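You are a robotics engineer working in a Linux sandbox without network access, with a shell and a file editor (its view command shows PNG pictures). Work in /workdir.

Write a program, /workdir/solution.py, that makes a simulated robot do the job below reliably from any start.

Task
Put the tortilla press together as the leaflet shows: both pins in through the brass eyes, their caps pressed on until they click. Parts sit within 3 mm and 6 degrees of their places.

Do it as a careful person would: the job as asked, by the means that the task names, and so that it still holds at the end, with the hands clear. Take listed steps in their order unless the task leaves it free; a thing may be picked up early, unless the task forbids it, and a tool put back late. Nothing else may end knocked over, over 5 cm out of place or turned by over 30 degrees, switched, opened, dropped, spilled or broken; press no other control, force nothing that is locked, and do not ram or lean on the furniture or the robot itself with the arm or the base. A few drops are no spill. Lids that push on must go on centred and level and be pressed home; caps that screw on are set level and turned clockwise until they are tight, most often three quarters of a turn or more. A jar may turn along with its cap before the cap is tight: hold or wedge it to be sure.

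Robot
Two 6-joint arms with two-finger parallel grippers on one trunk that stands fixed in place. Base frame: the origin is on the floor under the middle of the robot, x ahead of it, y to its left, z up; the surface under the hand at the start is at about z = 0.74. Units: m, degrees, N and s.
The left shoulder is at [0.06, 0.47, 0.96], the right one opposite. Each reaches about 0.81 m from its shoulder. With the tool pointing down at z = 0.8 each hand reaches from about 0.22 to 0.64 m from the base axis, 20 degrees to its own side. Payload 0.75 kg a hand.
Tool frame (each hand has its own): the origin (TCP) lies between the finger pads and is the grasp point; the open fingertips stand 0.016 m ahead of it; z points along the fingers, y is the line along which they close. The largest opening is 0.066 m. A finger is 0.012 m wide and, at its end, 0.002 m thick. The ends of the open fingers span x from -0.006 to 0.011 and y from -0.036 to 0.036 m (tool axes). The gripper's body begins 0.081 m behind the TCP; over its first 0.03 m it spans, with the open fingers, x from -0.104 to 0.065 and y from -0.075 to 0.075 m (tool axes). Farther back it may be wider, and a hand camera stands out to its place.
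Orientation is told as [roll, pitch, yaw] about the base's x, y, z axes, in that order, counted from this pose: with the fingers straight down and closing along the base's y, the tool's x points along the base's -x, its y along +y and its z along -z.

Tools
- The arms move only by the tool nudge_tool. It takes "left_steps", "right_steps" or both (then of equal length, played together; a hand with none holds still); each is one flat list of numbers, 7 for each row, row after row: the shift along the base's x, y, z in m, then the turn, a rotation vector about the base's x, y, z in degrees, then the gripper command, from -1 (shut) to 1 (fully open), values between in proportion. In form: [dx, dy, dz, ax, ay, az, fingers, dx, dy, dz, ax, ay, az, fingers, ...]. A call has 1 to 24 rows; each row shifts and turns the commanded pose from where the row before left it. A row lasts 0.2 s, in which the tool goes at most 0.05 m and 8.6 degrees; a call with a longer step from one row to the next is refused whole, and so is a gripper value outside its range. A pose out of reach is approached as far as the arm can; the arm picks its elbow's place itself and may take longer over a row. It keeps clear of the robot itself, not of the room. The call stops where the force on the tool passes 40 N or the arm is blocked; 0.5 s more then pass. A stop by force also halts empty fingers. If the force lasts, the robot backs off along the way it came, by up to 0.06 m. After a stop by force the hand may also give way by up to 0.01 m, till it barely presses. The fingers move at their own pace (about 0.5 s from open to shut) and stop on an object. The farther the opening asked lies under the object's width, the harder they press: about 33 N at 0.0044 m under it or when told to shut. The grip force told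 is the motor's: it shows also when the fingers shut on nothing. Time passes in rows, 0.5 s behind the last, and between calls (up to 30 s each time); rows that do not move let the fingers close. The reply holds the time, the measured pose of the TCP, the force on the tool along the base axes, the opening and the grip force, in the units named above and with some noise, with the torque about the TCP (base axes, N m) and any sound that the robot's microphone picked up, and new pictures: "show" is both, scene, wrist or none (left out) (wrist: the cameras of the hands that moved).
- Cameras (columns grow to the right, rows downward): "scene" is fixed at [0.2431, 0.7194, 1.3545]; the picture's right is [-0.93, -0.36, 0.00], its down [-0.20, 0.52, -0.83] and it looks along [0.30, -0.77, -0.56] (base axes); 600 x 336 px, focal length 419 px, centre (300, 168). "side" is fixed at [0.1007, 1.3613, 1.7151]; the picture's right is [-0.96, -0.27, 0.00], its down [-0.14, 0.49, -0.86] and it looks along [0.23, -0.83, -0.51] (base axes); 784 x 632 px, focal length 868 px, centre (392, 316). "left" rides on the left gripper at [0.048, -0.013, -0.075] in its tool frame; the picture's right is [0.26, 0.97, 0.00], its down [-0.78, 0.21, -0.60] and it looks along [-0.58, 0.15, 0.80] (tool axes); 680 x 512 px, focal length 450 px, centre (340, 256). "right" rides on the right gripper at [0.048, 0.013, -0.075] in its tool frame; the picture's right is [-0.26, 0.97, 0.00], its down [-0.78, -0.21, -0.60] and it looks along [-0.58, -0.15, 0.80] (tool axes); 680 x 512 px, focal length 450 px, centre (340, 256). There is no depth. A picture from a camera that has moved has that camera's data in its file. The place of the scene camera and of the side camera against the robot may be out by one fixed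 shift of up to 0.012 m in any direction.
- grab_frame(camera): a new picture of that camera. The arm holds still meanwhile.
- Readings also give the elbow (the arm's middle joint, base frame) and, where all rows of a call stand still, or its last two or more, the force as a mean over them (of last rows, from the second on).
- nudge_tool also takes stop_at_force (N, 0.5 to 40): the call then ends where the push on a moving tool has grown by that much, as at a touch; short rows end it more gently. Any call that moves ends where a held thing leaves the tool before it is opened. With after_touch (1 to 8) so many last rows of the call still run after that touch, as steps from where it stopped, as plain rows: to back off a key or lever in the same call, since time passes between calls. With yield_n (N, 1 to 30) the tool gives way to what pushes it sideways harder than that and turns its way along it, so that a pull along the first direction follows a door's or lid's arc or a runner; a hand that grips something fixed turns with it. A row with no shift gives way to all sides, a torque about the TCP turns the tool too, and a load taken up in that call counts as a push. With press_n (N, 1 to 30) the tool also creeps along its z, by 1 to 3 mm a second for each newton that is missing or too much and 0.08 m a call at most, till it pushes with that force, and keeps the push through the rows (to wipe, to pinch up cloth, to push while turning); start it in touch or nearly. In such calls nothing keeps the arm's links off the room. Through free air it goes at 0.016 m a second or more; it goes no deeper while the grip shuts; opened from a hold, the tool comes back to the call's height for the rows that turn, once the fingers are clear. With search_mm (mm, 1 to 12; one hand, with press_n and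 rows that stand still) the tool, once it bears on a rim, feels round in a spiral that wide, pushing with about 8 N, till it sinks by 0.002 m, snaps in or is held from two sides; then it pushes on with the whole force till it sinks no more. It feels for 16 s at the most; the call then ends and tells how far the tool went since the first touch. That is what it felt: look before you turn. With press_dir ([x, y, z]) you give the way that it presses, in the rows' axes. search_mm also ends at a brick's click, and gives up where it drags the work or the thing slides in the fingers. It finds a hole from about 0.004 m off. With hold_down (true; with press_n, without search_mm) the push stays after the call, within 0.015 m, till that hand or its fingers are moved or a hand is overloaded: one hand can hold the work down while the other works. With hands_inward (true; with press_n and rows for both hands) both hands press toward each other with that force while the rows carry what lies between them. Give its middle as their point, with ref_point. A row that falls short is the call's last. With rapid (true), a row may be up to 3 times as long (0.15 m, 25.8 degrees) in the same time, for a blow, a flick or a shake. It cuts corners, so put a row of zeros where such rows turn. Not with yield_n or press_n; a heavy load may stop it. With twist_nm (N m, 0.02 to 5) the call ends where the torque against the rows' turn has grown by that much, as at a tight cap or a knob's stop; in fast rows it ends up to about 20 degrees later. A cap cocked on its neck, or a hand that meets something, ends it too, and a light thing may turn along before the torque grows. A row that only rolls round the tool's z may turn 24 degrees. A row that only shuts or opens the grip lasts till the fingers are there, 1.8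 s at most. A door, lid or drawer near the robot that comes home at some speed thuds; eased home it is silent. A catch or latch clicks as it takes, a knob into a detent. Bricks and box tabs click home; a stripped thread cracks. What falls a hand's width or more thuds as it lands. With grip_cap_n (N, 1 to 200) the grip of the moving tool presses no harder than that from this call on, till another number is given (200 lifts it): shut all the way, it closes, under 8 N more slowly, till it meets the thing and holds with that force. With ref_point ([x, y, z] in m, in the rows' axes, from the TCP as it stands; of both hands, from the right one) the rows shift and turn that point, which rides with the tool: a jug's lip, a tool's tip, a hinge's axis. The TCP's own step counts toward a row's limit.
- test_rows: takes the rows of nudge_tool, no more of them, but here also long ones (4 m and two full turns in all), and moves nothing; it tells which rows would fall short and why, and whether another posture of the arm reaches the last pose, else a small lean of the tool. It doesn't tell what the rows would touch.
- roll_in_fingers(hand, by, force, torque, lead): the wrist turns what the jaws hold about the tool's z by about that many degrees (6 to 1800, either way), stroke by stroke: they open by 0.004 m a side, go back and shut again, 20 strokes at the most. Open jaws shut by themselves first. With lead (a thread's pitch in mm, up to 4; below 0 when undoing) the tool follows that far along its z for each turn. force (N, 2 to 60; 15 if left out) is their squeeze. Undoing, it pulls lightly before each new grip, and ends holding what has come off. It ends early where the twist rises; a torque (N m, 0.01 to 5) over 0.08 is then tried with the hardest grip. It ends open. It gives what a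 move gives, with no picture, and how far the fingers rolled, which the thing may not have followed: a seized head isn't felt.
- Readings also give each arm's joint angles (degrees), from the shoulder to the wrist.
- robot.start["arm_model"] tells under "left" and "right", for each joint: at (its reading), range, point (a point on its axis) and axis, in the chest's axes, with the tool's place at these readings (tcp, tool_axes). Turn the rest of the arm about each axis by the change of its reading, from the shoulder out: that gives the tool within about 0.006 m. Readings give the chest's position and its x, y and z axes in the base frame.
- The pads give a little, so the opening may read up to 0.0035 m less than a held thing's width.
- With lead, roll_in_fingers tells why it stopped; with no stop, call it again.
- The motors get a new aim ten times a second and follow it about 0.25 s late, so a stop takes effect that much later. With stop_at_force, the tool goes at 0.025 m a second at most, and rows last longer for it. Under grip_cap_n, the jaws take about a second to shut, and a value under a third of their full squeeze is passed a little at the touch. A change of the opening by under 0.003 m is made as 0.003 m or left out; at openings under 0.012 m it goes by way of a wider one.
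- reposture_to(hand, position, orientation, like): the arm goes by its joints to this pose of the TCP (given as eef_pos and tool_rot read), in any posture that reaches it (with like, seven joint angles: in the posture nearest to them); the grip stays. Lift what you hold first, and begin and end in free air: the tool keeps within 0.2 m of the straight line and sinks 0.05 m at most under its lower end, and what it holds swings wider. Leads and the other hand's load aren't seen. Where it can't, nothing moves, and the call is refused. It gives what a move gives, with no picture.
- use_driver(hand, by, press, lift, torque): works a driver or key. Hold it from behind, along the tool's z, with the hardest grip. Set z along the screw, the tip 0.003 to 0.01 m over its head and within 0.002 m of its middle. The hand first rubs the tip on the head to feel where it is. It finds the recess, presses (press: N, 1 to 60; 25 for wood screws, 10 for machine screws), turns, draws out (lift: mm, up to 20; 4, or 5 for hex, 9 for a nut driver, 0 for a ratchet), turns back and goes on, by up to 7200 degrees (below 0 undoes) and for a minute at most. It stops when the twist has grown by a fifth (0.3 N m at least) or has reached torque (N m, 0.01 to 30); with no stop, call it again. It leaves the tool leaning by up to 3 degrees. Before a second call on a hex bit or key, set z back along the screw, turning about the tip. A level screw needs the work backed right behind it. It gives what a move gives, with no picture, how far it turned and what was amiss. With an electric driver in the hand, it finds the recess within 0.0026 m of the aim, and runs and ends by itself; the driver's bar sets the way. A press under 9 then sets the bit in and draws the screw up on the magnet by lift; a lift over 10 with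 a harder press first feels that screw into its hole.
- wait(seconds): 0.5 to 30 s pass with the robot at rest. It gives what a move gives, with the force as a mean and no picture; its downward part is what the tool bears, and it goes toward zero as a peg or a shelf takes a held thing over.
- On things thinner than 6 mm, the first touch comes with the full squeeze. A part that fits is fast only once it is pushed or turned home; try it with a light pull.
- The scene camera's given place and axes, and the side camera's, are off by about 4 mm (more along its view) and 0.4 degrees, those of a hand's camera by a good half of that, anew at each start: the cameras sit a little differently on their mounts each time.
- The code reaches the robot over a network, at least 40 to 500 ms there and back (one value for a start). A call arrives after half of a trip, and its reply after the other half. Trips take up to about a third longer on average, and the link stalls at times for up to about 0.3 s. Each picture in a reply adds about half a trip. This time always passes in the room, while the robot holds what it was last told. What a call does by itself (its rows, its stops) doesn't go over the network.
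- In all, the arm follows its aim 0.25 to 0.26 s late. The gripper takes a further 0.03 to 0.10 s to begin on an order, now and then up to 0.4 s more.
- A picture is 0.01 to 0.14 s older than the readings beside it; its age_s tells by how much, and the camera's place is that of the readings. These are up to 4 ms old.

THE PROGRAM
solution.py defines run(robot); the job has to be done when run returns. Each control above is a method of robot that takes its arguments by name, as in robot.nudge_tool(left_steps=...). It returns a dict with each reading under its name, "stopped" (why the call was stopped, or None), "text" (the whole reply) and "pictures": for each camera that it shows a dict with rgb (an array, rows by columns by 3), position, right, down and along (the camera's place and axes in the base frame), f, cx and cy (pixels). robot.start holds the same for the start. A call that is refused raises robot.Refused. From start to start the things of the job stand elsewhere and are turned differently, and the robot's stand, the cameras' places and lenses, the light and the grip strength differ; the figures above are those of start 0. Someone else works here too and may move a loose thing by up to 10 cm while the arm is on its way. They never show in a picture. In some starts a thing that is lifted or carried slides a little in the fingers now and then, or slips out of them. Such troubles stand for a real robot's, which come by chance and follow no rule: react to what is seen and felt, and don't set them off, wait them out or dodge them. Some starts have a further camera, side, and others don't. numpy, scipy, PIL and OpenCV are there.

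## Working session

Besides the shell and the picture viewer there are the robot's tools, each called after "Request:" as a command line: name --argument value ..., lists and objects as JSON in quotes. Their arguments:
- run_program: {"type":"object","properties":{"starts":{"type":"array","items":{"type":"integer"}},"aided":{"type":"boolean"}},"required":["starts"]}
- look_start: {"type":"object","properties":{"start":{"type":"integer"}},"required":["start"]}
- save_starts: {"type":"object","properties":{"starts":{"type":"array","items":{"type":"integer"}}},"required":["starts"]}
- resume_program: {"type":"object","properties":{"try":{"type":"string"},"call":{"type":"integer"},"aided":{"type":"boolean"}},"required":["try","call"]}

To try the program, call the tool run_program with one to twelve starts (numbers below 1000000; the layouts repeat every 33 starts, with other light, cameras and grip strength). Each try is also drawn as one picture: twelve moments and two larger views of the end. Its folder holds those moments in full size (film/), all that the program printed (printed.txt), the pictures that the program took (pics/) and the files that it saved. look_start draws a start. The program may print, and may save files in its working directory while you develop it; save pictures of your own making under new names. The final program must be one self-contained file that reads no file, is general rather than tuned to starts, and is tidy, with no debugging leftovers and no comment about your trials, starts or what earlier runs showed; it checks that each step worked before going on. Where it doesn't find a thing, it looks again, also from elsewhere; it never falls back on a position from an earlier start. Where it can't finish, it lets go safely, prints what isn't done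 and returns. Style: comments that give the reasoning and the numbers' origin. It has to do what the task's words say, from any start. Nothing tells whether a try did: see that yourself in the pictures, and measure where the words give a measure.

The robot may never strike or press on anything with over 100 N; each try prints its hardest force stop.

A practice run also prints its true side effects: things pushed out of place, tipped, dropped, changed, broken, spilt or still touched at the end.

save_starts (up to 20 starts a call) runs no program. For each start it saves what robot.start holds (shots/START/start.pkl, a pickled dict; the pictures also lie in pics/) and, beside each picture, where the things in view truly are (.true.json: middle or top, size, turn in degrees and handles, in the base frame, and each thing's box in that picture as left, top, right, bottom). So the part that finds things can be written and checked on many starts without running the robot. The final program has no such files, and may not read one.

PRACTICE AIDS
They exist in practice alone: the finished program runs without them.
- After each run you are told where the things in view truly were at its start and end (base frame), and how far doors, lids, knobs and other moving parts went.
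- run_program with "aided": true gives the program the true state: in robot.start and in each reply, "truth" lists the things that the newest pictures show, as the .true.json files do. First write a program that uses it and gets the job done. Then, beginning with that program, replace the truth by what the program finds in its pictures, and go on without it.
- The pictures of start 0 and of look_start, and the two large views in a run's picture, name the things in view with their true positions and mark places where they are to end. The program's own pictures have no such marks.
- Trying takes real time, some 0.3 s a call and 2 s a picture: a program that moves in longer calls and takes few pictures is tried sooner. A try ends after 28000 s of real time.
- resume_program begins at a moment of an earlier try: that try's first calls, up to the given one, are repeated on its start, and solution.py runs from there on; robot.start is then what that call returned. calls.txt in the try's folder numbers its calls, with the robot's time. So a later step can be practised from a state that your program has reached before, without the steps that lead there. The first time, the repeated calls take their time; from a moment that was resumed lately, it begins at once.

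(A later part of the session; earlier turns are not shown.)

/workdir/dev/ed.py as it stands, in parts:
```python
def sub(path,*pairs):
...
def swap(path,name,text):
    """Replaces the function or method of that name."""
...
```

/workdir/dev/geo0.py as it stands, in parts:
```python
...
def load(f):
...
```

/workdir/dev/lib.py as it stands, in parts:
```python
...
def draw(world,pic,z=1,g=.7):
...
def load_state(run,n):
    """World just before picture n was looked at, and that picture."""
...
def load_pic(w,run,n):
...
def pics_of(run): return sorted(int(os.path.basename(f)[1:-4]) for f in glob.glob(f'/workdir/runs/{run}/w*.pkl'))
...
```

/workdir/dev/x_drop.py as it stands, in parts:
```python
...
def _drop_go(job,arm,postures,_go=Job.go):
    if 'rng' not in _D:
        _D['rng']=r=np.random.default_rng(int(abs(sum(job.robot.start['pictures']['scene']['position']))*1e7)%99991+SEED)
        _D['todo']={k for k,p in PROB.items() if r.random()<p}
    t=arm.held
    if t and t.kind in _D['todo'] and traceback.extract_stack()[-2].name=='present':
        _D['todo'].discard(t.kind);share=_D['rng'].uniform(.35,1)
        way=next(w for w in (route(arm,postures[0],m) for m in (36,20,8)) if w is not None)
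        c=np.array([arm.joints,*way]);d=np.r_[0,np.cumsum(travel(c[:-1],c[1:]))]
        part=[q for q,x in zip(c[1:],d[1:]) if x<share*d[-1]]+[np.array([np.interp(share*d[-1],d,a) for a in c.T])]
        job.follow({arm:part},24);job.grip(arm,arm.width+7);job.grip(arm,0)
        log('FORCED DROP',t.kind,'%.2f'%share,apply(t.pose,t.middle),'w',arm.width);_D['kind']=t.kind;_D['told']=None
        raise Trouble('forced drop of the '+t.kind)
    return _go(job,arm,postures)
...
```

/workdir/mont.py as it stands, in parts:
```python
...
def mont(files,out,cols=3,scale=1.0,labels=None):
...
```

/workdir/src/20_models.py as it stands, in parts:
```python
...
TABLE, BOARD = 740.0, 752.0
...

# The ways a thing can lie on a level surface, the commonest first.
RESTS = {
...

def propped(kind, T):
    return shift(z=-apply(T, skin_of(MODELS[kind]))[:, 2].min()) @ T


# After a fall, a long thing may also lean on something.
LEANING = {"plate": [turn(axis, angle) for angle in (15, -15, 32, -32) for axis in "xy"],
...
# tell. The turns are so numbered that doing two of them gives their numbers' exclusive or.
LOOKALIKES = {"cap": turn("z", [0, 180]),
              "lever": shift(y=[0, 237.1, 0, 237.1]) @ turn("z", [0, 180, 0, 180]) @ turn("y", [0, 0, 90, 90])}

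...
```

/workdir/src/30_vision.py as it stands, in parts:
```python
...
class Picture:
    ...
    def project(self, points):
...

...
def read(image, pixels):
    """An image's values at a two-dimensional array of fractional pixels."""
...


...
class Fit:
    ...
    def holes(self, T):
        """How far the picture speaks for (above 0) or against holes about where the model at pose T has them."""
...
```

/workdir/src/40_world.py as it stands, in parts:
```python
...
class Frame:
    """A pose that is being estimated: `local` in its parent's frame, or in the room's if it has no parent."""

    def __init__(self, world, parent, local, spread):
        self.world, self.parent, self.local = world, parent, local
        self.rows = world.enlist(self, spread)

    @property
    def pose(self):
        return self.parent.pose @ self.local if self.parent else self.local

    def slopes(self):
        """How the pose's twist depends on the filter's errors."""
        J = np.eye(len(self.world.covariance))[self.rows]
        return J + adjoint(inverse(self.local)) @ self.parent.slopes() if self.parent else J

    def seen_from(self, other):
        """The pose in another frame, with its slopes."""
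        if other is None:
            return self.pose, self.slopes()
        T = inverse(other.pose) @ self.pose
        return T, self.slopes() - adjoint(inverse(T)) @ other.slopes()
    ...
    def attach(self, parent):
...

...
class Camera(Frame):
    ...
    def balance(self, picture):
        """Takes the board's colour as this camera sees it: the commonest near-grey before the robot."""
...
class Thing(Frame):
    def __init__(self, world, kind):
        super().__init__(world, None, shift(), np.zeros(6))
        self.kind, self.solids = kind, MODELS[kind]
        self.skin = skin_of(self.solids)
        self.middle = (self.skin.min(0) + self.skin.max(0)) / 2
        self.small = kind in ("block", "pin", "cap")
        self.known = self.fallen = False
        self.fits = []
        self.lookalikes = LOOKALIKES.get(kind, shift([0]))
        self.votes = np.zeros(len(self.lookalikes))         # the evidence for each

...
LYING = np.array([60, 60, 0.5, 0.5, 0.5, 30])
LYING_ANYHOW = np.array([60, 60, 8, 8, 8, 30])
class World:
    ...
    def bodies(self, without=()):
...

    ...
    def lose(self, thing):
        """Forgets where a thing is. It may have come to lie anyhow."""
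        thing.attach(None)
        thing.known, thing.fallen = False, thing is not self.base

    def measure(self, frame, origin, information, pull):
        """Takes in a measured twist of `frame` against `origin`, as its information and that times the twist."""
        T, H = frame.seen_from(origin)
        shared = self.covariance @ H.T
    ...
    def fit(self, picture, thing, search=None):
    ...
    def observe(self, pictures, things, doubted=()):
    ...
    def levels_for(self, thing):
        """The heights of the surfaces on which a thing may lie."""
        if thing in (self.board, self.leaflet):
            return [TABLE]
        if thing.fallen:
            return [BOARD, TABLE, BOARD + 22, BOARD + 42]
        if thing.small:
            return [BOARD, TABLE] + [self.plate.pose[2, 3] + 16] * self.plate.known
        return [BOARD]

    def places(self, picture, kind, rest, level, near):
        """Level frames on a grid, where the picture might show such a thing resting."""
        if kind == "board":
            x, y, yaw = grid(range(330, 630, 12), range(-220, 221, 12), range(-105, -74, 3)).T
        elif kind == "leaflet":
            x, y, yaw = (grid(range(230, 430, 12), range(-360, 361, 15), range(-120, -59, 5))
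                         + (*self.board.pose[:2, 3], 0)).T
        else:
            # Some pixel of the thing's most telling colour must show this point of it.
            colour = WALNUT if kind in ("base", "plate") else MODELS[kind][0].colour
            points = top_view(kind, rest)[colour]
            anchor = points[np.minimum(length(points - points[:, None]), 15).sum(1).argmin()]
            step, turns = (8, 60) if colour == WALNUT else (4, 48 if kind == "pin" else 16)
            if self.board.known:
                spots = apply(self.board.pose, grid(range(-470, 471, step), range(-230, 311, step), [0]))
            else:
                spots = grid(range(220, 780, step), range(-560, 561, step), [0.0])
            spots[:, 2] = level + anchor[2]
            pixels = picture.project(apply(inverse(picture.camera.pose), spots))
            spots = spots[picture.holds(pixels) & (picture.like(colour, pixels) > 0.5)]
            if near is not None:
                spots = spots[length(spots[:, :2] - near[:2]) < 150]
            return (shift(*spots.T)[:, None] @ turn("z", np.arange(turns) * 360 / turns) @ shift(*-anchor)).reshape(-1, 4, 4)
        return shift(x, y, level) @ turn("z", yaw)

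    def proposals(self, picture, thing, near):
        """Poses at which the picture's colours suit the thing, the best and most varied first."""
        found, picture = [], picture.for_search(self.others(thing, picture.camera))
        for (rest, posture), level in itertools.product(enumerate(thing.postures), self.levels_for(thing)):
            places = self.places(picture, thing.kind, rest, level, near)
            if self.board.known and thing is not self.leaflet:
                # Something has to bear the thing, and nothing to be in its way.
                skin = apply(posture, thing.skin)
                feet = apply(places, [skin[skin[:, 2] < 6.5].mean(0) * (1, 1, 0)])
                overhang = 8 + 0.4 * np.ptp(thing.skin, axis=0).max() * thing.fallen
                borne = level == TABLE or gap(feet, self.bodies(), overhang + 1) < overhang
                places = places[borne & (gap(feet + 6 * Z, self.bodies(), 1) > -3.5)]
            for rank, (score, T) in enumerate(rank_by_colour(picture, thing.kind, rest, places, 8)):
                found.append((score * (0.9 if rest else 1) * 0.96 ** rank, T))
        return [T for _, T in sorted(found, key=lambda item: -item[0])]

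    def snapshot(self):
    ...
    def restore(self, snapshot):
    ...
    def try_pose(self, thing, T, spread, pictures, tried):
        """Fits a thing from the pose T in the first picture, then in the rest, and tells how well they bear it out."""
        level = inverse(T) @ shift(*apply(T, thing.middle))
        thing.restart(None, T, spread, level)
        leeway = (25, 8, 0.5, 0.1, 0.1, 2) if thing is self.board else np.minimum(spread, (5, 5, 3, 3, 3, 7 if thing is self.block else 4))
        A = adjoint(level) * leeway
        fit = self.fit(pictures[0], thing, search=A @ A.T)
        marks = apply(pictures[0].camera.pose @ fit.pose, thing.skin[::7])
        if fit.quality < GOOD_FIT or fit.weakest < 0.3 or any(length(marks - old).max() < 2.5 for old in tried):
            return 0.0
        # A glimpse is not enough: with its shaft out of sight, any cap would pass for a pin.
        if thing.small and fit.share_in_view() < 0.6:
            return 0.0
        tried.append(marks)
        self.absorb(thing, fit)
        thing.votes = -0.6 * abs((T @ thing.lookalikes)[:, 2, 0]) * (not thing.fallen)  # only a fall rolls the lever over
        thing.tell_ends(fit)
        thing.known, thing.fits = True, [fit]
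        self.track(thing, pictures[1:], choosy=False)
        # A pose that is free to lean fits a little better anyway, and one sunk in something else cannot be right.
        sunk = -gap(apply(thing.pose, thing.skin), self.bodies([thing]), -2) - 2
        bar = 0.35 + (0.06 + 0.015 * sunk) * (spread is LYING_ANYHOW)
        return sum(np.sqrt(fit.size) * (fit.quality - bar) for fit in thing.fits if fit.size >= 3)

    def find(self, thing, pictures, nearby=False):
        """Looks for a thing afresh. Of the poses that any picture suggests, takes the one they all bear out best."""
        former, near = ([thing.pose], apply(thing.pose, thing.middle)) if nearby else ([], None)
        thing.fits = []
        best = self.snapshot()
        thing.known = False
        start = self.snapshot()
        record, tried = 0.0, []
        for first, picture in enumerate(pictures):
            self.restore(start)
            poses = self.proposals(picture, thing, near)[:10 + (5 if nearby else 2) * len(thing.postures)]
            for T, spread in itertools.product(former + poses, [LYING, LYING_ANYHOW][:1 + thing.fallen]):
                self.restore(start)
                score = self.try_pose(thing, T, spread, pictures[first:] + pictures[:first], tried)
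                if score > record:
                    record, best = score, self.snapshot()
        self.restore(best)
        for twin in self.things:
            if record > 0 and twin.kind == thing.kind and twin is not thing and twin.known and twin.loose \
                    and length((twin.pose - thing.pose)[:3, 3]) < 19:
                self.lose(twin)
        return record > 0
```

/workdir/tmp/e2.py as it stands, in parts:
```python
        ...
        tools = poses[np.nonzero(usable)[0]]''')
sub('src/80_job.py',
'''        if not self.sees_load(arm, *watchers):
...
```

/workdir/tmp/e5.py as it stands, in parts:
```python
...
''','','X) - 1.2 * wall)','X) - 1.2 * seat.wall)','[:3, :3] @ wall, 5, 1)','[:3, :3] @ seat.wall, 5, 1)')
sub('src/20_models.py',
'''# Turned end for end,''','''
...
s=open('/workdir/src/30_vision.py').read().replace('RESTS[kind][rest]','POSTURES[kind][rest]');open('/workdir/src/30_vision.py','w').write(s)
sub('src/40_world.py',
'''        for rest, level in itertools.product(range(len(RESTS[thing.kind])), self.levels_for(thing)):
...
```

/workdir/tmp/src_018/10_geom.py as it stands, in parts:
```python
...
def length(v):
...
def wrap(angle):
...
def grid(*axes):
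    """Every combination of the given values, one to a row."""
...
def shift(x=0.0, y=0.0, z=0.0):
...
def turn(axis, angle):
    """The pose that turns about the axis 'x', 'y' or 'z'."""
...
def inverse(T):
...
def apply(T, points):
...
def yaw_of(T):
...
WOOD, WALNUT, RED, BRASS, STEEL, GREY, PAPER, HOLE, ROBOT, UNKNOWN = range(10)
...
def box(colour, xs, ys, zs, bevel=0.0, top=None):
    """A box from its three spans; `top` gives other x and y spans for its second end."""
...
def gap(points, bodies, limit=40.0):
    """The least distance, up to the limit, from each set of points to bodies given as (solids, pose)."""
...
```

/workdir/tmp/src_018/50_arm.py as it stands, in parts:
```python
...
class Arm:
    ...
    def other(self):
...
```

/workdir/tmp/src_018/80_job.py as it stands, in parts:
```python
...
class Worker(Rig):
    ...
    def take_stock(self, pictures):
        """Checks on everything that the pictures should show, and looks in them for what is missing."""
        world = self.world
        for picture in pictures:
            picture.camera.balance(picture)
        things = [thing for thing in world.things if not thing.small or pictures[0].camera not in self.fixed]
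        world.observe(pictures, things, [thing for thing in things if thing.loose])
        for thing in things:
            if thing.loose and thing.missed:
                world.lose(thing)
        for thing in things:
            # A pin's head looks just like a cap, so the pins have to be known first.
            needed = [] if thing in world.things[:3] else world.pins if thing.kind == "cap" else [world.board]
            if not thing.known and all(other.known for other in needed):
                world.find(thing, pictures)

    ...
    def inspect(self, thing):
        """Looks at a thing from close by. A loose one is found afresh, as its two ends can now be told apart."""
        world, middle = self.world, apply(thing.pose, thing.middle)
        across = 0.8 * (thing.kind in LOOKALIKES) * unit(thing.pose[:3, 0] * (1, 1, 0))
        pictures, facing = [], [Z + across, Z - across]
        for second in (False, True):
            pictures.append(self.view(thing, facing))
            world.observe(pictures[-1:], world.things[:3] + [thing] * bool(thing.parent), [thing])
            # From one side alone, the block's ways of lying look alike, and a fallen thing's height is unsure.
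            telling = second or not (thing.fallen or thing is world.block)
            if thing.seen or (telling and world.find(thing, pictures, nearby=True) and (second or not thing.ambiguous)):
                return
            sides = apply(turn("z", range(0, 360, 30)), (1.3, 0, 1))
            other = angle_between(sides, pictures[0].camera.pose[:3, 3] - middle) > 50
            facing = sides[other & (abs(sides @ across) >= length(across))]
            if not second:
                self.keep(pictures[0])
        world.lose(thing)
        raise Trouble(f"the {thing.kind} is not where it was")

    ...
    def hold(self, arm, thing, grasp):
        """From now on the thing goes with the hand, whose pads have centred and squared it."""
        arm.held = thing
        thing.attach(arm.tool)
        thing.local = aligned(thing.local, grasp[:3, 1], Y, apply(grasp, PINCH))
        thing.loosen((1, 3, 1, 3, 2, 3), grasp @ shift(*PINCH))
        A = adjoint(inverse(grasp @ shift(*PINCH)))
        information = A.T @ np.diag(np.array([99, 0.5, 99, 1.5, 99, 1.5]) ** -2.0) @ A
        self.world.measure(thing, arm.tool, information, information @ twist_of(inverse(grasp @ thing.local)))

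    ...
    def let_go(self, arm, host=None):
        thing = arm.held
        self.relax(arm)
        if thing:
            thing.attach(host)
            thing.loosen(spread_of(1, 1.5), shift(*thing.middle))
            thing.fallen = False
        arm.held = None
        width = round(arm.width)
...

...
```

```bash
cd /workdir && cat dev/lib.py; cat dev/ed.py; cat dev/t_stock.py; ls runs | sed 's/_start.*//' | sort | uniq -c | tr '\n' ' '; df -h /workdir | tail -1
```

```text
import sys,pickle,json,glob,time,os
sys.path[:0]=['/workdir','/workdir/dev']
from mont import mont
for _f in sorted(glob.glob('/workdir/src/[1-8]*.py')): exec(compile(open(_f).read(),_f,'exec'))
np.set_printoptions(suppress=True,linewidth=200,precision=2)
def truth_of(s):
    th={}
    for f in glob.glob(f'/workdir/shots/{s%33}/pics/*.true.json'):
        for t in json.load(open(f))['things']: th[t['name'],tuple(t['centre'])]=t
    return list(th.values())
def truepose(t):
    n=t['name'];c=np.array(t['centre'])*1e3;z0=t['foot_top_z'][0]*1e3;Y=turn('z',t['yaw'])
    if n=='press base': return 'base',shift(c[0],c[1],z0)@Y
    if n=='top plate': return 'plate',shift(c[0],c[1],z0)@Y@shift(y=88)
    if n=='walnut lever': return 'lever',shift(*c)@Y@shift(y=-118.5)
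    if n=='brass wear block': return 'block',shift(*c)@Y@turn('y',t['tilt'])@shift(z=-2)
    if n=='red-headed pivot pin': return 'pin',shift(*c)@turn('z',t['yaw']-172-90)@shift(37)
    if n=='red pin cap': return 'cap',shift(*c)@turn('z',t['yaw']-175-90)
    if n=='grey prep board': return 'board',shift(c[0],c[1],740)@Y
    if n=='press leaflet': return 'leaflet',shift(c[0],c[1],740)@Y
    return None,None
def err_of(th,truth):
    c=[T for k,T in map(truepose,truth) if k==th.kind]
    if not c: return None
    T=min(c,key=lambda T:length(apply(T,th.middle)-apply(th.pose,th.middle)))
    ax={'pin':0,'cap':0,'block':2}.get(th.kind,1)
    return apply(th.pose,th.middle)-apply(T,th.middle),angle_between(T[:3,ax],th.pose[:3,ax])
def draw(world,pic,z=1,g=.7):
    im=cv2.resize((255*(np.clip(pic.rgb[:,:,::-1],0,255)/255.)**g).astype(np.uint8),None,fx=z,fy=z,interpolation=cv2.INTER_CUBIC)
    back=inverse(pic.camera.pose);B=[(s,back@T) for s,T in world.bodies()+[(a.fingers[:2],a.tool.pose) for a in world.arms]]
    for i,(S,T) in enumerate(B):
        o=Outline(pic,S,T,B[:i]+B[i+1:])
        for p in pic.project(apply(T,o.points)): cv2.circle(im,tuple((((p+.5)*z-.5)*8).round().astype(int)),6,(0,255,0) if i%2 else (255,255,0),-1,cv2.LINE_AA,3)
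    return im
def load_state(run,n):
    """World just before picture n was looked at, and that picture."""
    d=pickle.load(open(f'/workdir/runs/{run}/w{n:03d}.pkl','rb'));w=World()
    for m in d['members'][len(w.members):]:
        cls=Linkage if 'errors' in m else Camera if 'grey' in m else Frame
        o=cls.__new__(cls);o.world=w;w.members.append(o)
    res=lambda v:w.members[v[1]] if isinstance(v,tuple) and v[0]=='M' else v
    for o,m in zip(w.members,d['members']): vars(o).update({k:res(v) for k,v in m.items()})
    for m in d['arms']:
        a=Arm.__new__(Arm);a.world=w;vars(a).update({k:res(v) for k,v in m.items()});w.arms.append(a)
    w.covariance=d['cov']
    for t in w.things:
        if len(t.votes)!=len(t.lookalikes): t.votes=np.zeros(1)
    return w,load_pic(w,run,n)
def load_pic(w,run,n):
    f=sorted([f for f in glob.glob(f'/workdir/runs/{run}/pics/*.png') if '/000_' not in f],key=lambda f:int(os.path.basename(f).split('_')[0]))[pics_of(run).index(n)];name=f.split('_')[-1][:-4];data=json.load(open(f[:-3]+'json'))
    data['rgb']=cv2.imread(f)[:,:,::-1];p=Picture([m for m in w.members if getattr(m,'name','')==name][0],data);p.n=n
    return p
def pics_of(run): return sorted(int(os.path.basename(f)[1:-4]) for f in glob.glob(f'/workdir/runs/{run}/w*.pkl'))
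def zoom(fit,size=400,box=None):
    pic=fit.picture;o=Outline(pic,fit.solids,fit.pose,fit.others,spacing=4);px,_=o.motion(fit.pose);off,ev=o.match(px,1.5);g=ev*np.exp(-(off/1.6)**2)
    c=(px.min(0)+px.max(0))/2;z=size/((px.max(0)-px.min(0)).max()+14)
    if box: c=np.array(box[:2]);z=size/box[2]
    M=np.array([[z,0,size/2-z*c[0]],[0,z,size/2-z*c[1]]]);im=cv2.warpAffine((255*(np.clip(pic.rgb[:,:,::-1],0,255)/255)**.65).astype(np.uint8),M,(size,size),flags=cv2.INTER_CUBIC)
    for p,e in zip(px,g): cv2.circle(im,tuple((M@np.r_[p,1]*8).round().astype(int)),10,(int(255*(1-e)),int(255*e),0),-1,cv2.LINE_AA,3)
    return im
def sub(path,*pairs):
    path='/workdir/'+path;s=open(path).read()
    for a,b in zip(pairs[::2],pairs[1::2]):
        assert s.count(a)==1,(path,s.count(a),a[:80])
        s=s.replace(a,b)
    open(path,'w').write(s)
def swap(path,name,text):
    """Replaces the function or method of that name."""
    import re
    path='/workdir/'+path;s=open(path).read()
    ms=list(re.finditer(r'^( *)def '+name+r'\(.*\n(?:\1 .*\n|\n(?=\1 ))*',s,re.M));assert len(ms)==1,(name,len(ms))
    m=ms[0];text=text.strip('\n')
    open(path,'w').write(s[:m.start()]+(text+'\n' if text else '')+(s[m.end():] if text else s[m.end():].lstrip('\n')))
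exec(open('/workdir/dev/lib.py').read())
# replays the survey pictures of runs with all small things unknown
import collections;C=collections.Counter();t0=time.time();ims=[];labs=[]
for run in sys.argv[2:]:
    run=run.replace('_','_start');s=int(run.split('start')[1]);tr=[x for x in map(truepose,truth_of(s)) if x[0] in('pin','cap','block')]
    end=[int(l.split()[0]) for l in open(f'runs/{run}/trace.txt') if ' seize' in l][0]
    for n in [n for n in pics_of(run) if n<end][2:]:
        w,p=load_state(run,n)
        for t in w.things[5:]: t.known=t.fallen=False
        p.camera.balance(p);w.observe([p],w.things);off=-err_of(w.board,truth_of(s))[0]
        left=list(tr)
        for t in w.things[5:]:
            if w.find(t,[p]):
                c=[x for x in left if x[0]==t.kind and length(apply(x[1],t.middle)-apply(t.pose,t.middle)-off)<9]
                head=t.kind=='cap' and any(length(x[1][:3,3]-t.pose[:3,3]-off)<14 for x in left if x[0]=='pin')
                if c: left=[x for x in left if x is not c[0]];C[t.kind,'ok']+=1
                elif not head: C[t.kind,'false']+=1;ims.append(zoom(t.fits[0],230));labs.append('F %s:%d q%d w%d'%(run[9:],n,100*t.fits[0].quality,100*t.fits[0].weakest))
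        for k,T in left:
            t=[t for t in w.things if t.kind==k][0];T=inverse(p.camera.pose)@shift(*-off)@T;px=p.project(apply(T,t.skin))
            if p.holds(px).all() and Outline(p,t.solids,T,w.others(None,p.camera)[:4]+w.others(None,p.camera)[-4:]).weights.sum()>.8*Outline(p,t.solids,T,[]).weights.sum():
                C[k,'miss']+=1;f=Fit(p,t.solids,T,np.diag([9,9,4,4,4,9.]),w.others(None,p.camera)[:4]);ims.append(zoom(f,230));labs.append('M %s:%d q%d w%d'%(run[9:],n,100*f.quality,100*f.weakest))
print(sorted(C.items()),time.time()-t0)
if ims: mont(ims[:18],sys.argv[1],6,1,labs)
      1 003       1 004       1 005       1 006       3 007       1 008       8 009       2 010       2 011       3 012       3 013       6 014       8 015      12 016       1 017      12 018       6 019 /dev/vda        252G  6.2G   75G   8% /
```

```bash
cd /workdir && cat > dev/t_flip.py <<'E'
exec(open('/workdir/dev/lib.py').read())
F=shift(y=-207)@turn('z',180)
for run in sorted(glob.glob('runs/01[68]_*')):
    run=run[5:];out=[]
    for n in pics_of(run)[:60]:
        w,p=load_state(run,n);t=w.plate
        if t.parent is w.base: break
        if not t.known: continue
        f=w.fit(p,t)
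        if f.quality>.34 and f.size>=6+2.5*f.leeway: out.append('%s%+.1f'%(p.camera.name[0],f.holes(f.pose@F)-f.holes(f.pose)))
    print(run,' '.join(o for o in out if o[1:]!='+0.0'))
E
OMP_NUM_THREADS=1 timeout 550 python3 dev/t_flip.py
```

```text
016_start0 l-0.5 l-0.3 l-0.5 l-0.3 l-0.3 l-0.3 l-0.3 l-0.5 l-0.3 l-0.3 l-0.3 l-0.3 r-0.6 l+0.2 l-0.3 r-0.6 l-0.3 r-0.6 l-0.3 r-0.6 l-0.3 r-0.3
016_start1 l-0.5 l-0.5 l-0.3 l-0.2 l-0.2 l-0.2 l-0.2 r-0.6 l-0.2 r-0.6 l-0.2 r-0.3 l-0.2 r-0.3
016_start10 l-0.3 l-0.5 l-0.3 l-0.3 l-0.3 l-0.3 l-0.3 r-0.3 r-0.3 l-0.5 l-0.3 l-0.3 l-0.3 l-0.3 r-0.6 l+0.2 l-0.3 r-0.6 l-0.3 r-0.6 l-0.3 r-0.6 l-0.3 r-0.6 l-0.3 r-0.6 l-0.3 r-0.6 l-0.3 r-0.3
016_start12 l-0.5 l-0.3 l-0.3 l-0.3 l-0.3 r-0.6 l-0.3 r-0.6 l-0.3 r-0.6 l-0.3 r-0.6 l-0.3 r-0.3
016_start14 l-0.5 l-0.3 s-0.5 l-0.5 l-0.5 r+0.1 l-0.5 l-0.3 l-0.3 l-0.3 l-0.3 r-0.6 l-0.3 r-0.1 l-0.3 r-0.6 l-0.3 r-0.6 l-0.3
016_start21 l-0.5 l-0.3 l-0.2 l-0.2 l-0.5 l-0.5 r-0.2 r-0.2 l-0.5 l-0.3 l-0.3 l-0.3 l-0.3 r-0.6 l+0.2 r-0.6 l-0.3 r-0.6 l-0.3 r-0.6 l-0.3 r-0.3
016_start28 l-0.5 l-0.5 l-0.5 l-0.3 l-0.4 l-0.4 l-0.3 l-0.3 l-0.3 l-0.3 r-0.6 l-0.3 r-0.6 l-0.3 r-0.6 l-0.3 r-0.6 l-0.3 r-0.6 l-0.3 r-0.6 l-0.3 r-0.3 l-0.3
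016_start3 l-0.5 l-0.3 l-0.3 l-0.3 l-0.3 r-0.6 l+0.2 l-0.3 s-0.2 l-0.5 l-0.5 l-0.5 l-0.3 l-0.3 l-0.3 l-0.3 r-0.6 l-0.3 r-0.6 l-0.3 r-0.6 l-0.3 r-0.6 l-0.3 r-0.6 l-0.3 r-0.6 l-0.3 r-0.6 l-0.3 r-0.6 l-0.3 r-0.3
016_start5 l-0.3 l-0.5 l-0.1 l-0.3 l-0.3 l-0.3 l-0.5 l-0.5 l-0.5 l-0.5 l-0.5 l-0.3 l-0.3 l-0.3 l-0.3 l-0.3 r-0.6 l-0.2 l-0.3 r-0.6 l-0.3 r-0.6 l-0.3 r-0.3
016_start7 r-0.7 l-0.5 l-0.2 l-0.5 l-0.2 l-0.2 l-0.2 l-0.2 r-0.6 l-0.2 r-0.3 l-0.2 r-0.3 l-0.2 r-0.3 l-0.2
016_start8 l-0.5 l-0.5 r-0.4 l-0.3 l-0.3 l-0.3 l-0.3 l-0.3 r-0.6 l-0.3 l-0.3 r-0.6 l-0.3 r-0.6 l-0.3 r-0.6 l-0.3 r-0.3
016_start9 l-0.4 l-0.5 l-0.2 l-0.3 l-0.3 l-0.3 l-0.3 l-0.2 l-0.3 l-0.3 l-0.3 l-0.3 r-0.6 l-0.3 r-0.6 l-0.3 r-0.6 l-0.3 r-0.6 l-0.3 r-0.3
018_start15 l-0.5 l-0.3 l-0.3 l-0.3 l-0.3 r-0.6 l-0.3 r-0.6 l-0.3 r-0.6 l-0.3 r-0.6 l-0.3 r-0.6 l-0.3 r-0.6 l-0.3 r-0.6 l-0.3 r-0.3
018_start17 l-0.5 l-0.5 r-0.3 l-0.5 l-0.3 l-0.3 l-0.3 l-0.3 r-0.6 l-0.3 r-0.6 l-0.3 r-0.6 l-0.3 r-0.6 l-0.3 r-0.3
018_start18 l-0.5 l-0.5 l-0.5 l-0.3 l-0.3 l-0.3 l-0.3 r-0.6 l-0.3 r-0.6 l-0.3 r-0.6 l-0.3 r-0.6 l-0.3 r-0.3
018_start20 l-0.5 l-0.5 l-0.2 l-0.3 l-0.3 l-0.3 l-0.3 l-0.3 r-0.6 l-0.3 r-0.6 l-0.3 r-0.6 l-0.3 r-0.6 l-0.3 r-0.6 l-0.3 r-0.3
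018_start22 l-0.5 l-0.5 r-0.2 l-0.2 l-0.3 l-0.3 l-0.3 l-0.3 l-0.3 r-0.6 l-0.3 r-0.6 l-0.3 r-0.6 l-0.3 r-0.6 l-0.3 r-0.3
018_start24 l-0.5 l-0.5 l-0.2 l-0.4 l-0.3 l-0.3 l-0.3 r-0.2 l-0.5 l-0.5 l-0.2 l-0.3 l-0.3 l-0.3 l-0.3 r-0.6 l-0.3 r-0.6 l-0.3 r-0.6 l-0.3 r-0.6 l-0.3 r-0.6 l-0.3 r-0.3
018_start26 l-0.5 l-0.5 r-0.4 l-0.2 l-0.3 l-0.3 l-0.3 l-0.3 r-0.6 l-0.3 r-0.6 l-0.3 r-0.6 l-0.3 r-0.6 l-0.3 r-0.3
018_start27 l-0.3 l-0.5 l-0.3 l-0.5 l-0.3 l-0.3 l-0.3 l-0.3 r-0.6 l-0.3 r-0.6 l-0.3 r-0.6 l-0.3 r-0.6 l-0.3 r-0.3
018_start29 l-0.5 r-0.4 l-0.3 l-0.2 l-0.2 l-0.2 l-0.2 l-0.5 l-0.3 l-0.3 l-0.3 l-0.3 r-0.6 l-0.3 r-0.6 l-0.3 r-0.6 l-0.3 r-0.6 l-0.3 r-0.3
018_start30 l-0.5 l-0.0 l-0.2 l-0.2 l-0.3 l-0.3 l-0.3 l-0.3 l-0.2 l-0.3 l-0.5 l-0.5 s-0.5 l-0.5 l-0.5 l-0.5 l-0.3 l-0.3 l-0.3 l-0.3 r-0.6 l-0.3 r-0.6 l-0.3 r-0.6 l-0.3 r-0.6 l-0.3 r-0.3
018_start31 l-0.5 l-0.5 r-0.3 l-0.5 l-0.3 l-0.3 l-0.3 l-0.3 r-0.6 l-0.3 r-0.3 l-0.3 r-0.6 l-0.3 r-0.6 l-0.3 r-0.6 l-0.3 r-0.3
018_start32 l-0.5 l-0.3 l-0.3 l-0.3 l-0.3 l-0.3 l-0.2 l-0.5 l-0.3 l-0.3 l-0.3 l-0.3 r-0.6 l-0.3 r-0.6 l-0.3 r-0.6 l-0.3 r-0.6 l-0.3 r-0.3
```

```bash
cd /workdir && cat > tmp/e.py <<'E'
exec(open('/workdir/dev/lib.py').read())
ims=[]
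for run in ['018_start15','018_start20','019_start74','018_start31']:
    n=pics_of(run)[0];w,_=load_state(run,pics_of(run)[7]);p=load_pic(w,run,n)
    im=cv2.resize((255*(np.clip(p.rgb[:,:,::-1],0,255)/255.)**.7).astype(np.uint8),None,fx=1,fy=1)
    for y,c in((-185,(0,255,0)),(-215,(255,0,255))):
        for q in p.project(apply(inverse(p.camera.pose)@w.board.pose,grid(range(-700,700,40),[y],[0]))): cv2.circle(im,tuple(q.round().astype(int)),1,c,-1)
    ims.append(im)
mont(ims,'tmp/m1.png',2,1,['']*4)
E
OMP_NUM_THREADS=1 python3 tmp/e.py
```

```text
(no output)
```

View /workdir/tmp/m1.png

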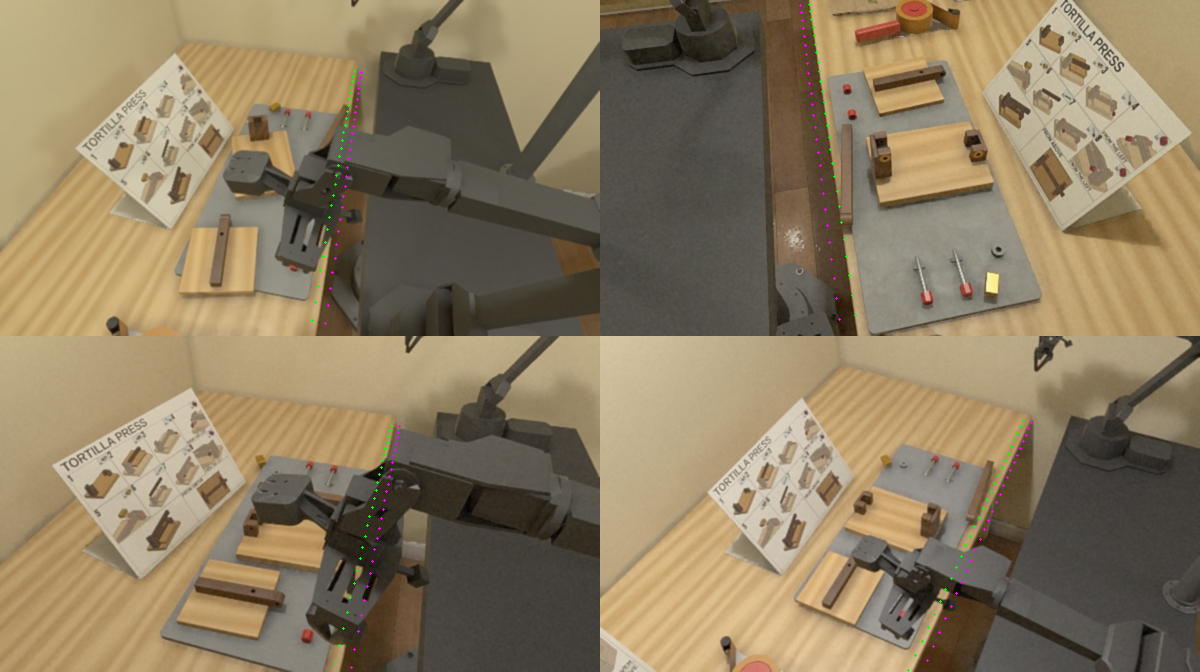

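```bash
cd /workdir && cp -r src tmp/src_019 && cat > tmp/e.py <<'E'
exec(open('/workdir/dev/ed.py').read())
sub('src/20_models.py',
'''}



def propped''','''}


def propped''',
'''LOOKALIKES = {"cap": turn("z", [0, 180]),
''','''LOOKALIKES = {"cap": turn("z", [0, 180]), "plate": shift(y=[0, -207]) @ turn("z", [0, 180]),
''',
'''# The ways a thing can lie''','''TABLE_TOP = [box(WOOD, (-900, 900), (-195, 600), (-100, 0))]        # in the board's frame

# The ways a thing can lie''')
sub('src/40_world.py',
'''        self.known = self.fallen = False
''','''        self.known = self.fallen = False
        self.lost_at, self.range = np.zeros(3), np.inf      # where to look for it
''',
'''        thing.attach(None)
        thing.known, thing.fallen = False, thing is not self.base
''','''        thing.attach(None)
        if not (thing.fallen or thing.small):
            # Large things do not roll, and the floor and the leaflet's drawings have their colours.
            thing.lost_at, thing.range = apply(thing.pose, thing.middle), 160
        thing.known, thing.fallen = False, thing is not self.base
''',
'''            return [BOARD, TABLE, BOARD + 22, BOARD + 42]
''','''            return [BOARD, TABLE, *(BOARD + height for height in (22, 42, 62, 80))]     # base, plate, rib, block
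''',
'''    def places(self, picture, kind, rest, level, near):''','''    def hover(self, thing, poses, count):
        """How far a thing at these poses is from being borne all round its middle, going by so many of its points."""
        points = apply(poses, np.random.default_rng(0).permutation(thing.skin)[:count])
        gaps = gap(points[..., None, :], self.bodies([thing]) + [(TABLE_TOP, self.board.pose)])
        toward = (points - apply(poses, [thing.middle])) @ apply(turn("z", range(0, 360, 45)), X).T > -20
        return np.where(toward, gaps[..., None], np.inf).min(-2).max(-1)

    def places(self, picture, kind, rest, level):''',
'''            if near is not None:
                spots = spots[length(spots[:, :2] - near[:2]) < 150]
''','',
'''    def proposals(self, picture, thing, near):''','''    def proposals(self, picture, thing, near, radius):''',
'''            places = self.places(picture, thing.kind, rest, level, near)
''','''            places = self.places(picture, thing.kind, rest, level)
            places = places[length(apply(places @ posture, thing.middle)[:, :2] - near[:2]) < radius]
''',
'''                overhang = 8 + 0.4 * np.ptp(thing.skin, axis=0).max() * thing.fallen
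                borne = level == TABLE or gap(feet, self.bodies(), overhang + 1) < overhang
                places = places[borne & (gap(feet + 6 * Z, self.bodies(), 1) > -3.5)]
''','''                places = places[gap(feet + 6 * Z, self.bodies(), 1) > -3.5]
                places = places[self.hover(thing, places @ posture, 50) < (18 if thing.fallen else 9)]
''',
'''        # A pose that is free to lean fits a little better anyway, and one sunk in something else cannot be right.
        sunk = -gap(apply(thing.pose, thing.skin), self.bodies([thing]), -2) - 2
        bar = 0.35 + (0.06 + 0.015 * sunk) * (spread is LYING_ANYHOW)
        return sum(np.sqrt(fit.size) * (fit.quality - bar) for fit in thing.fits if fit.size >= 3)
''','''        bar = 0.35
        if spread is LYING_ANYHOW:
            # A pose that is free to lean fits a little better anyway, and it may neither float nor sink in.
            sunk = -gap(apply(thing.pose, thing.skin), self.bodies([thing]), -2) - 2
            bar += 0.06 + 0.015 * max(sunk, self.hover(thing, thing.pose, len(thing.skin)) - 6)
        scores = [np.sqrt(fit.size) * (fit.quality - bar) for fit in thing.fits if fit.size >= 3]
        # A fallen thing has so many poses that one picture is easily matched, so dissent counts twice.
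        return sum(scores) + min(*scores, 0) * thing.fallen
''',
'''        former, near = ([thing.pose], apply(thing.pose, thing.middle)) if nearby else ([], None)
        thing.fits = []
''','''        former, where = [thing.pose] * nearby, (thing.lost_at, thing.range)
        if nearby:
            where = apply(thing.pose, thing.middle), 150
        thing.fits, thing.range = [], thing.range + 8
''',
'''self.proposals(picture, thing, near)[''','''self.proposals(picture, thing, *where)[''')
sub('src/80_job.py',
'''(thing.kind in LOOKALIKES) * unit''','''(thing.kind in ("cap", "lever")) * unit''',
'''            world.observe(pictures[-1:], world.things[:3] + [thing] * bool(thing.parent), [thing])
''','''            landmarks = [other for other in world.things[:3] if not other.fallen]
            world.observe(pictures[-1:], landmarks + [thing] * bool(thing.parent), [thing])
''',
'''            thing.fallen = False
        arm.held = None''','''        arm.held = None''',
'''        arm.held = thing
        thing.attach(arm.tool)''','''        arm.held, thing.fallen = thing, False
        thing.attach(arm.tool)''')
E
python3 tmp/e.py && cat > dev/t_fallen.py <<'E'
exec(open('/workdir/dev/lib.py').read())
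# replays the search after each forced drop, picture by picture
import re
KEY={'plate':'top plate','lever':'lever','pin':'pivot pin','cap':'pin cap','block':'block'}
for arg in sys.argv[1:]:
    run,_,kinds=arg.partition(':');run=run.replace('_','_start');L=open(f'runs/{run}/trace.txt').read().split('\n')
    for i,l in enumerate(L):
        if 'FORCED DROP' not in l: continue
        n0,kind=int(l.split()[0]),l.split()[3];at=np.array(re.findall(r'\[(.*?)\]',l)[0].split(),float)
        if kinds and kind not in kinds: continue
        end=next((int(x.split()[0]) for x in L[i+2:] if ' pick' in x or 'TROUBLE' in x),10**6);out=[]
        ns=[n for n in pics_of(run) if n0<n<=end][:9]
        w,_=load_state(run,ns[0]);idx=[k for k,t in enumerate(w.things) if t.kind==kind and not t.known]
        if not idx: continue
        for n in ns[1:]:
            w,p=load_state(run,n);t=w.things[idx[0]];t.attach(None);t.known,t.fallen=False,True;t.lookalikes=LOOKALIKES.get(kind,shift([0]));t.votes=np.zeros(len(t.lookalikes))
            if not t.small: t.lost_at,t.range=at,180
            ps=[load_pic(w,run,ns[0]),p] if p.camera.name=='side' else [p]
            for q in ps: q.camera.balance(q)
            w.observe(ps,w.things[:5]);t0=time.time();ok=w.find(t,ps);dt=time.time()-t0
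            tr=[x for m in ns for x in pickle.load(open(f'runs/{run}/t{m:03d}.pkl','rb')) if KEY[kind] in x['name']]
            x=min(tr,key=lambda x:length(np.array(x['centre'])*1e3-apply(t.pose,t.middle))) if tr else None
            out.append('%d%s:'%(n,p.camera.name[0])+(('%.0fmm/%.0f° q%s'%(length(np.array(x['centre'])*1e3-apply(t.pose,t.middle)),0 if t.small else wrap(yaw_of(t.pose@turn('z',90))-90-x['yaw']),','.join('%d'%(100*f.quality) for f in t.fits)) if x else '?') if ok else '-')+' %.0fs'%dt)
        print(run,kind,' | '.join(out),flush=True)
E
(OMP_NUM_THREADS=1 timeout 560 python3 dev/t_fallen.py 019_70:lever 019_72 019_74:lever,plate > tmp/o1.txt 2>&1 & OMP_NUM_THREADS=1 timeout 560 python3 dev/t_fallen.py 019_76:lever,plate 019_66:lever,plate > tmp/o2.txt 2>&1; wait); cat tmp/o1.txt tmp/o2.txt
```

```text
019_start70 lever 546s:- 15s | 549r:7mm/-0° q87 10s | 551r:155mm/-75° q46 6s | 555l:6mm/-1° q90 7s | 557l:125mm/173° q44 2s | 559r:133mm/-169° q45 2s | 561r:- 1s
019_start72 plate 116s:43mm/9° q69,53 58s | 118r:39mm/-2° q66 13s | 120r:- 6s | 123l:5mm/0° q61 14s | 125l:38mm/3° q45 9s | 127r:21mm/-2° q52 28s
019_start74 plate 70s:3mm/0° q85,89 37s | 73r:6mm/1° q85 6s | 75r:- 1s | 79l:93mm/-2° q80 9s | 81l:6mm/-0° q79 25s | 83l:5mm/0° q71 27s
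019_start74 lever 611s:59mm/84° q79,0 14s | 614r:23mm/-1° q68 9s | 616r:102mm/7° q64 5s | 620l:7mm/-0° q87 10s | 622l:157mm/5° q48 3s | 624r:5mm/-1° q90 9s | 626r:123mm/178° q63 10s
019_start76 plate 130s:4mm/-1° q84,86 45s | 132r:- 6s | 134r:106mm/-92° q53 7s | 137l:2mm/-1° q85 18s | 139l:3mm/-1° q87 17s | 142r:155mm/179° q52 4s | 144r:- 7s | 146r:- 3s
019_start76 lever 499s:52mm/2° q61,77 23s | 501r:91mm/-12° q67 5s | 503r:178mm/180° q95 5s | 506l:5mm/179° q77 10s | 508l:179mm/0° q71 4s | 510l:89mm/-176° q50 8s | 512r:51mm/-34° q59 13s
019_start66 plate 87s:6mm/1° q84,81 25s | 89r:- 3s | 91r:- 1s | 94l:6mm/1° q87 22s | 96l:6mm/1° q79 20s | 98l:7mm/1° q79 16s
019_start66 lever 535s:7mm/0° q93,89 21s | 537r:7mm/-180° q74 6s | 539r:- 1s | 542l:7mm/0° q87 8s | 544l:- 2s | 546l:5mm/1° q87 8s | 548r:41mm/-152° q64 12s
```

```bash
cd /workdir && cat > tmp/e.py <<'E'
exec(open('/workdir/dev/lib.py').read())
run='019_start72';ims=[]
for n in (118,123,127):
    w,p=load_state(run,n);t=w.plate;t.known,t.fallen=False,True;t.lookalikes=LOOKALIKES['plate'];t.votes=np.zeros(2);t.lost_at,t.range=np.array([363,60,0.]),180
    p.camera.balance(p);w.observe([p],w.things[:5]);w.find(t,[p]);print(apply(t.pose,t.middle),t.pose[:3,2],t.votes,apply(w.base.pose,w.base.middle));ims.append(draw(w,p))
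print([x for x in pickle.load(open(f'runs/{run}/t127.pkl','rb')) if 'plate' in x['name'] or 'base' in x['name']])
mont(ims,'tmp/m1.png',3,.8,['']*4)
E
OMP_NUM_THREADS=1 python3 tmp/e.py
```

```text
[334.32  54.77 838.37] [0.23 0.04 0.97] [ 0.   -0.39] [421.28  24.96 806.93]
[371.12  58.06 827.06] [0.27 0.05 0.96] [ 0.   -0.19] [421.15  25.08 807.  ]
[355.97  55.28 839.04] [0.23 0.04 0.97] [0. 0.] [420.99  25.76 807.63]
[{'name': 'press base', 'centre': [0.42, 0.031, 0.805], 'size': [0.18, 0.25, 0.107], 'yaw': 94.0, 'tilt': 0, 'foot_top_z': [0.752, 0.859]}, {'name': 'top plate', 'centre': [0.37, 0.063, 0.825], 'size': [0.17, 0.2, 0.04], 'yaw': 92.0, 'tilt': 17, 'foot_top_z': [0.777, 0.873]}]
```

View /workdir/tmp/m1.png

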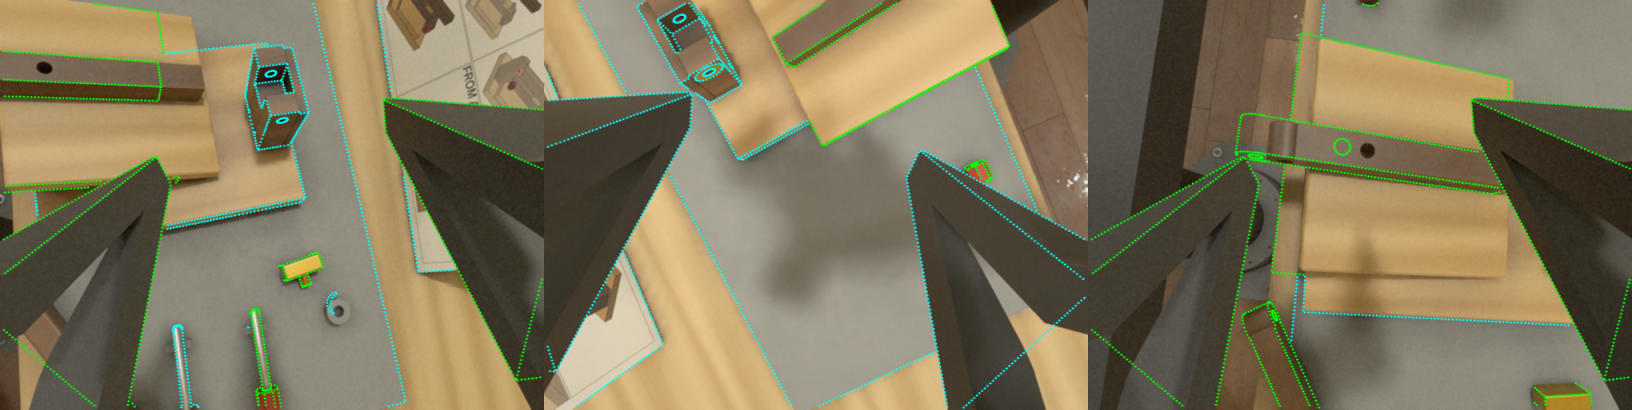

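```bash
cd /workdir && cat > tmp/e.py <<'E'
exec(open('/workdir/dev/ed.py').read())
swap('src/40_world.py','find','''
    def find(self, thing, pictures, nearby=False):
        """Looks for a thing afresh. Of the poses that any picture suggests, takes the one they all bear out best.

        Unless it is to be found `nearby`, a known thing keeps its pose if that was better borne out.
        """
        former, where = [thing.pose] * nearby, (thing.lost_at, thing.range)
        if nearby and not thing.astray:
            where = apply(thing.pose, thing.middle), 150
        thing.fits, thing.range = [], thing.range + 8
        best, record, tried = self.snapshot(), thing.score * (thing.known and not nearby), []
        thing.known = False
        start = self.snapshot()

        def consider(poses, order):
            nonlocal best, record
            for T, spread in itertools.product(poses, [LYING, LYING_ANYHOW][:1 + thing.fallen]):
                self.restore(start)
                thing.score = self.try_pose(thing, T, spread, order, tried)
                if thing.score > record:
                    best, record = self.snapshot(), thing.score
            self.restore(best)

        for first, picture in enumerate(pictures):
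            self.restore(start)
            order = pictures[first:] + pictures[:first]
            count = 10 + (5 if nearby else 2) * len(thing.postures)
            consider(former + self.proposals(picture, thing, *where)[:count], order)
            if thing.astray and record > 0:
                # Its long edges match wherever it is along them.
                consider(thing.pose @ shift(y=range(-48, 49, 12)), order)
        for twin in self.things:
            if record > 0 and twin.kind == thing.kind and twin is not thing and twin.known and twin.loose \\
                    and length((twin.pose - thing.pose)[:3, 3]) < 19:
                self.lose(twin)
        return record > 0
''')
sub('src/40_world.py',
'''        self.lost_at, self.range = np.zeros(3), np.inf      # where to look for it
        self.fits = []
''','''        self.lost_at, self.range = np.zeros(3), np.inf      # where to look for it
        self.fits, self.score = [], 0.0
''',
'''    @property
    def placed(self):''','''    @property
    def astray(self):
        """Whether it is a fallen wooden part, which the rest of the press is easily taken for."""
        return self.fallen and not self.small

    @property
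    def placed(self):''')
sub('src/80_job.py','''            if not thing.known and all(''','''            if (thing.astray or not thing.known) and all(''')
E
python3 tmp/e.py && (OMP_NUM_THREADS=1 timeout 560 python3 dev/t_fallen.py 019_72 019_74:lever > tmp/o1.txt 2>&1 & OMP_NUM_THREADS=1 timeout 560 python3 dev/t_fallen.py 019_76:lever 019_68 > tmp/o2.txt 2>&1; wait); cat tmp/o1.txt tmp/o2.txt
```

```text
019_start72 plate 116s:6mm/0° q90,85 66s | 118r:8mm/0° q80 19s | 120r:- 7s | 123l:6mm/0° q88 21s | 125l:12mm/3° q88 11s | 127r:7mm/-0° q77 32s
019_start74 lever 611s:78mm/84° q83,0 19s | 614r:51mm/-1° q79 14s | 616r:115mm/7° q75 8s | 620l:7mm/-0° q87 13s | 622l:157mm/5° q48 4s | 624r:6mm/-1° q89 12s | 626r:114mm/178° q84 12s
019_start76 lever 499s:26mm/3° q83,65 32s | 501r:91mm/-12° q67 6s | 503r:178mm/180° q95 5s | 506l:5mm/179° q77 11s | 508l:179mm/0° q71 4s | 510l:42mm/180° q70 9s | 512r:21mm/-34° q65 16s
019_start68 plate 106s:8mm/-0° q85,85 45s | 108r:- 10s | 110r:- 3s | 113l:11mm/-0° q85 26s | 115l:11mm/-0° q79 16s | 117l:11mm/-0° q86 28s
019_start68 pin 192s:10mm/0° q72,66 7s | 194r:7mm/0° q63 2s | 196r:39mm/0° q53 2s | 199l:- 1s | 201l:- 3s | 203r:7mm/0° q57 4s | 205r:7mm/0° q68 4s
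019_start68 cap 299s:7mm/0° q81,80 3s | 301r:190mm/0° q63 0s | 303r:- 0s | 306l:7mm/0° q89 2s | 308l:7mm/0° q90 1s | 310l:7mm/0° q86 1s | 313r:- 1s
019_start68 block 382s:12mm/0° q72,57 15s | 384r:12mm/0° q82 2s | 386r:- 1s | 389l:17mm/0° q64 2s | 391l:- 1s | 394r:- 1s | 396r:- 1s | 399r:- 1s
```

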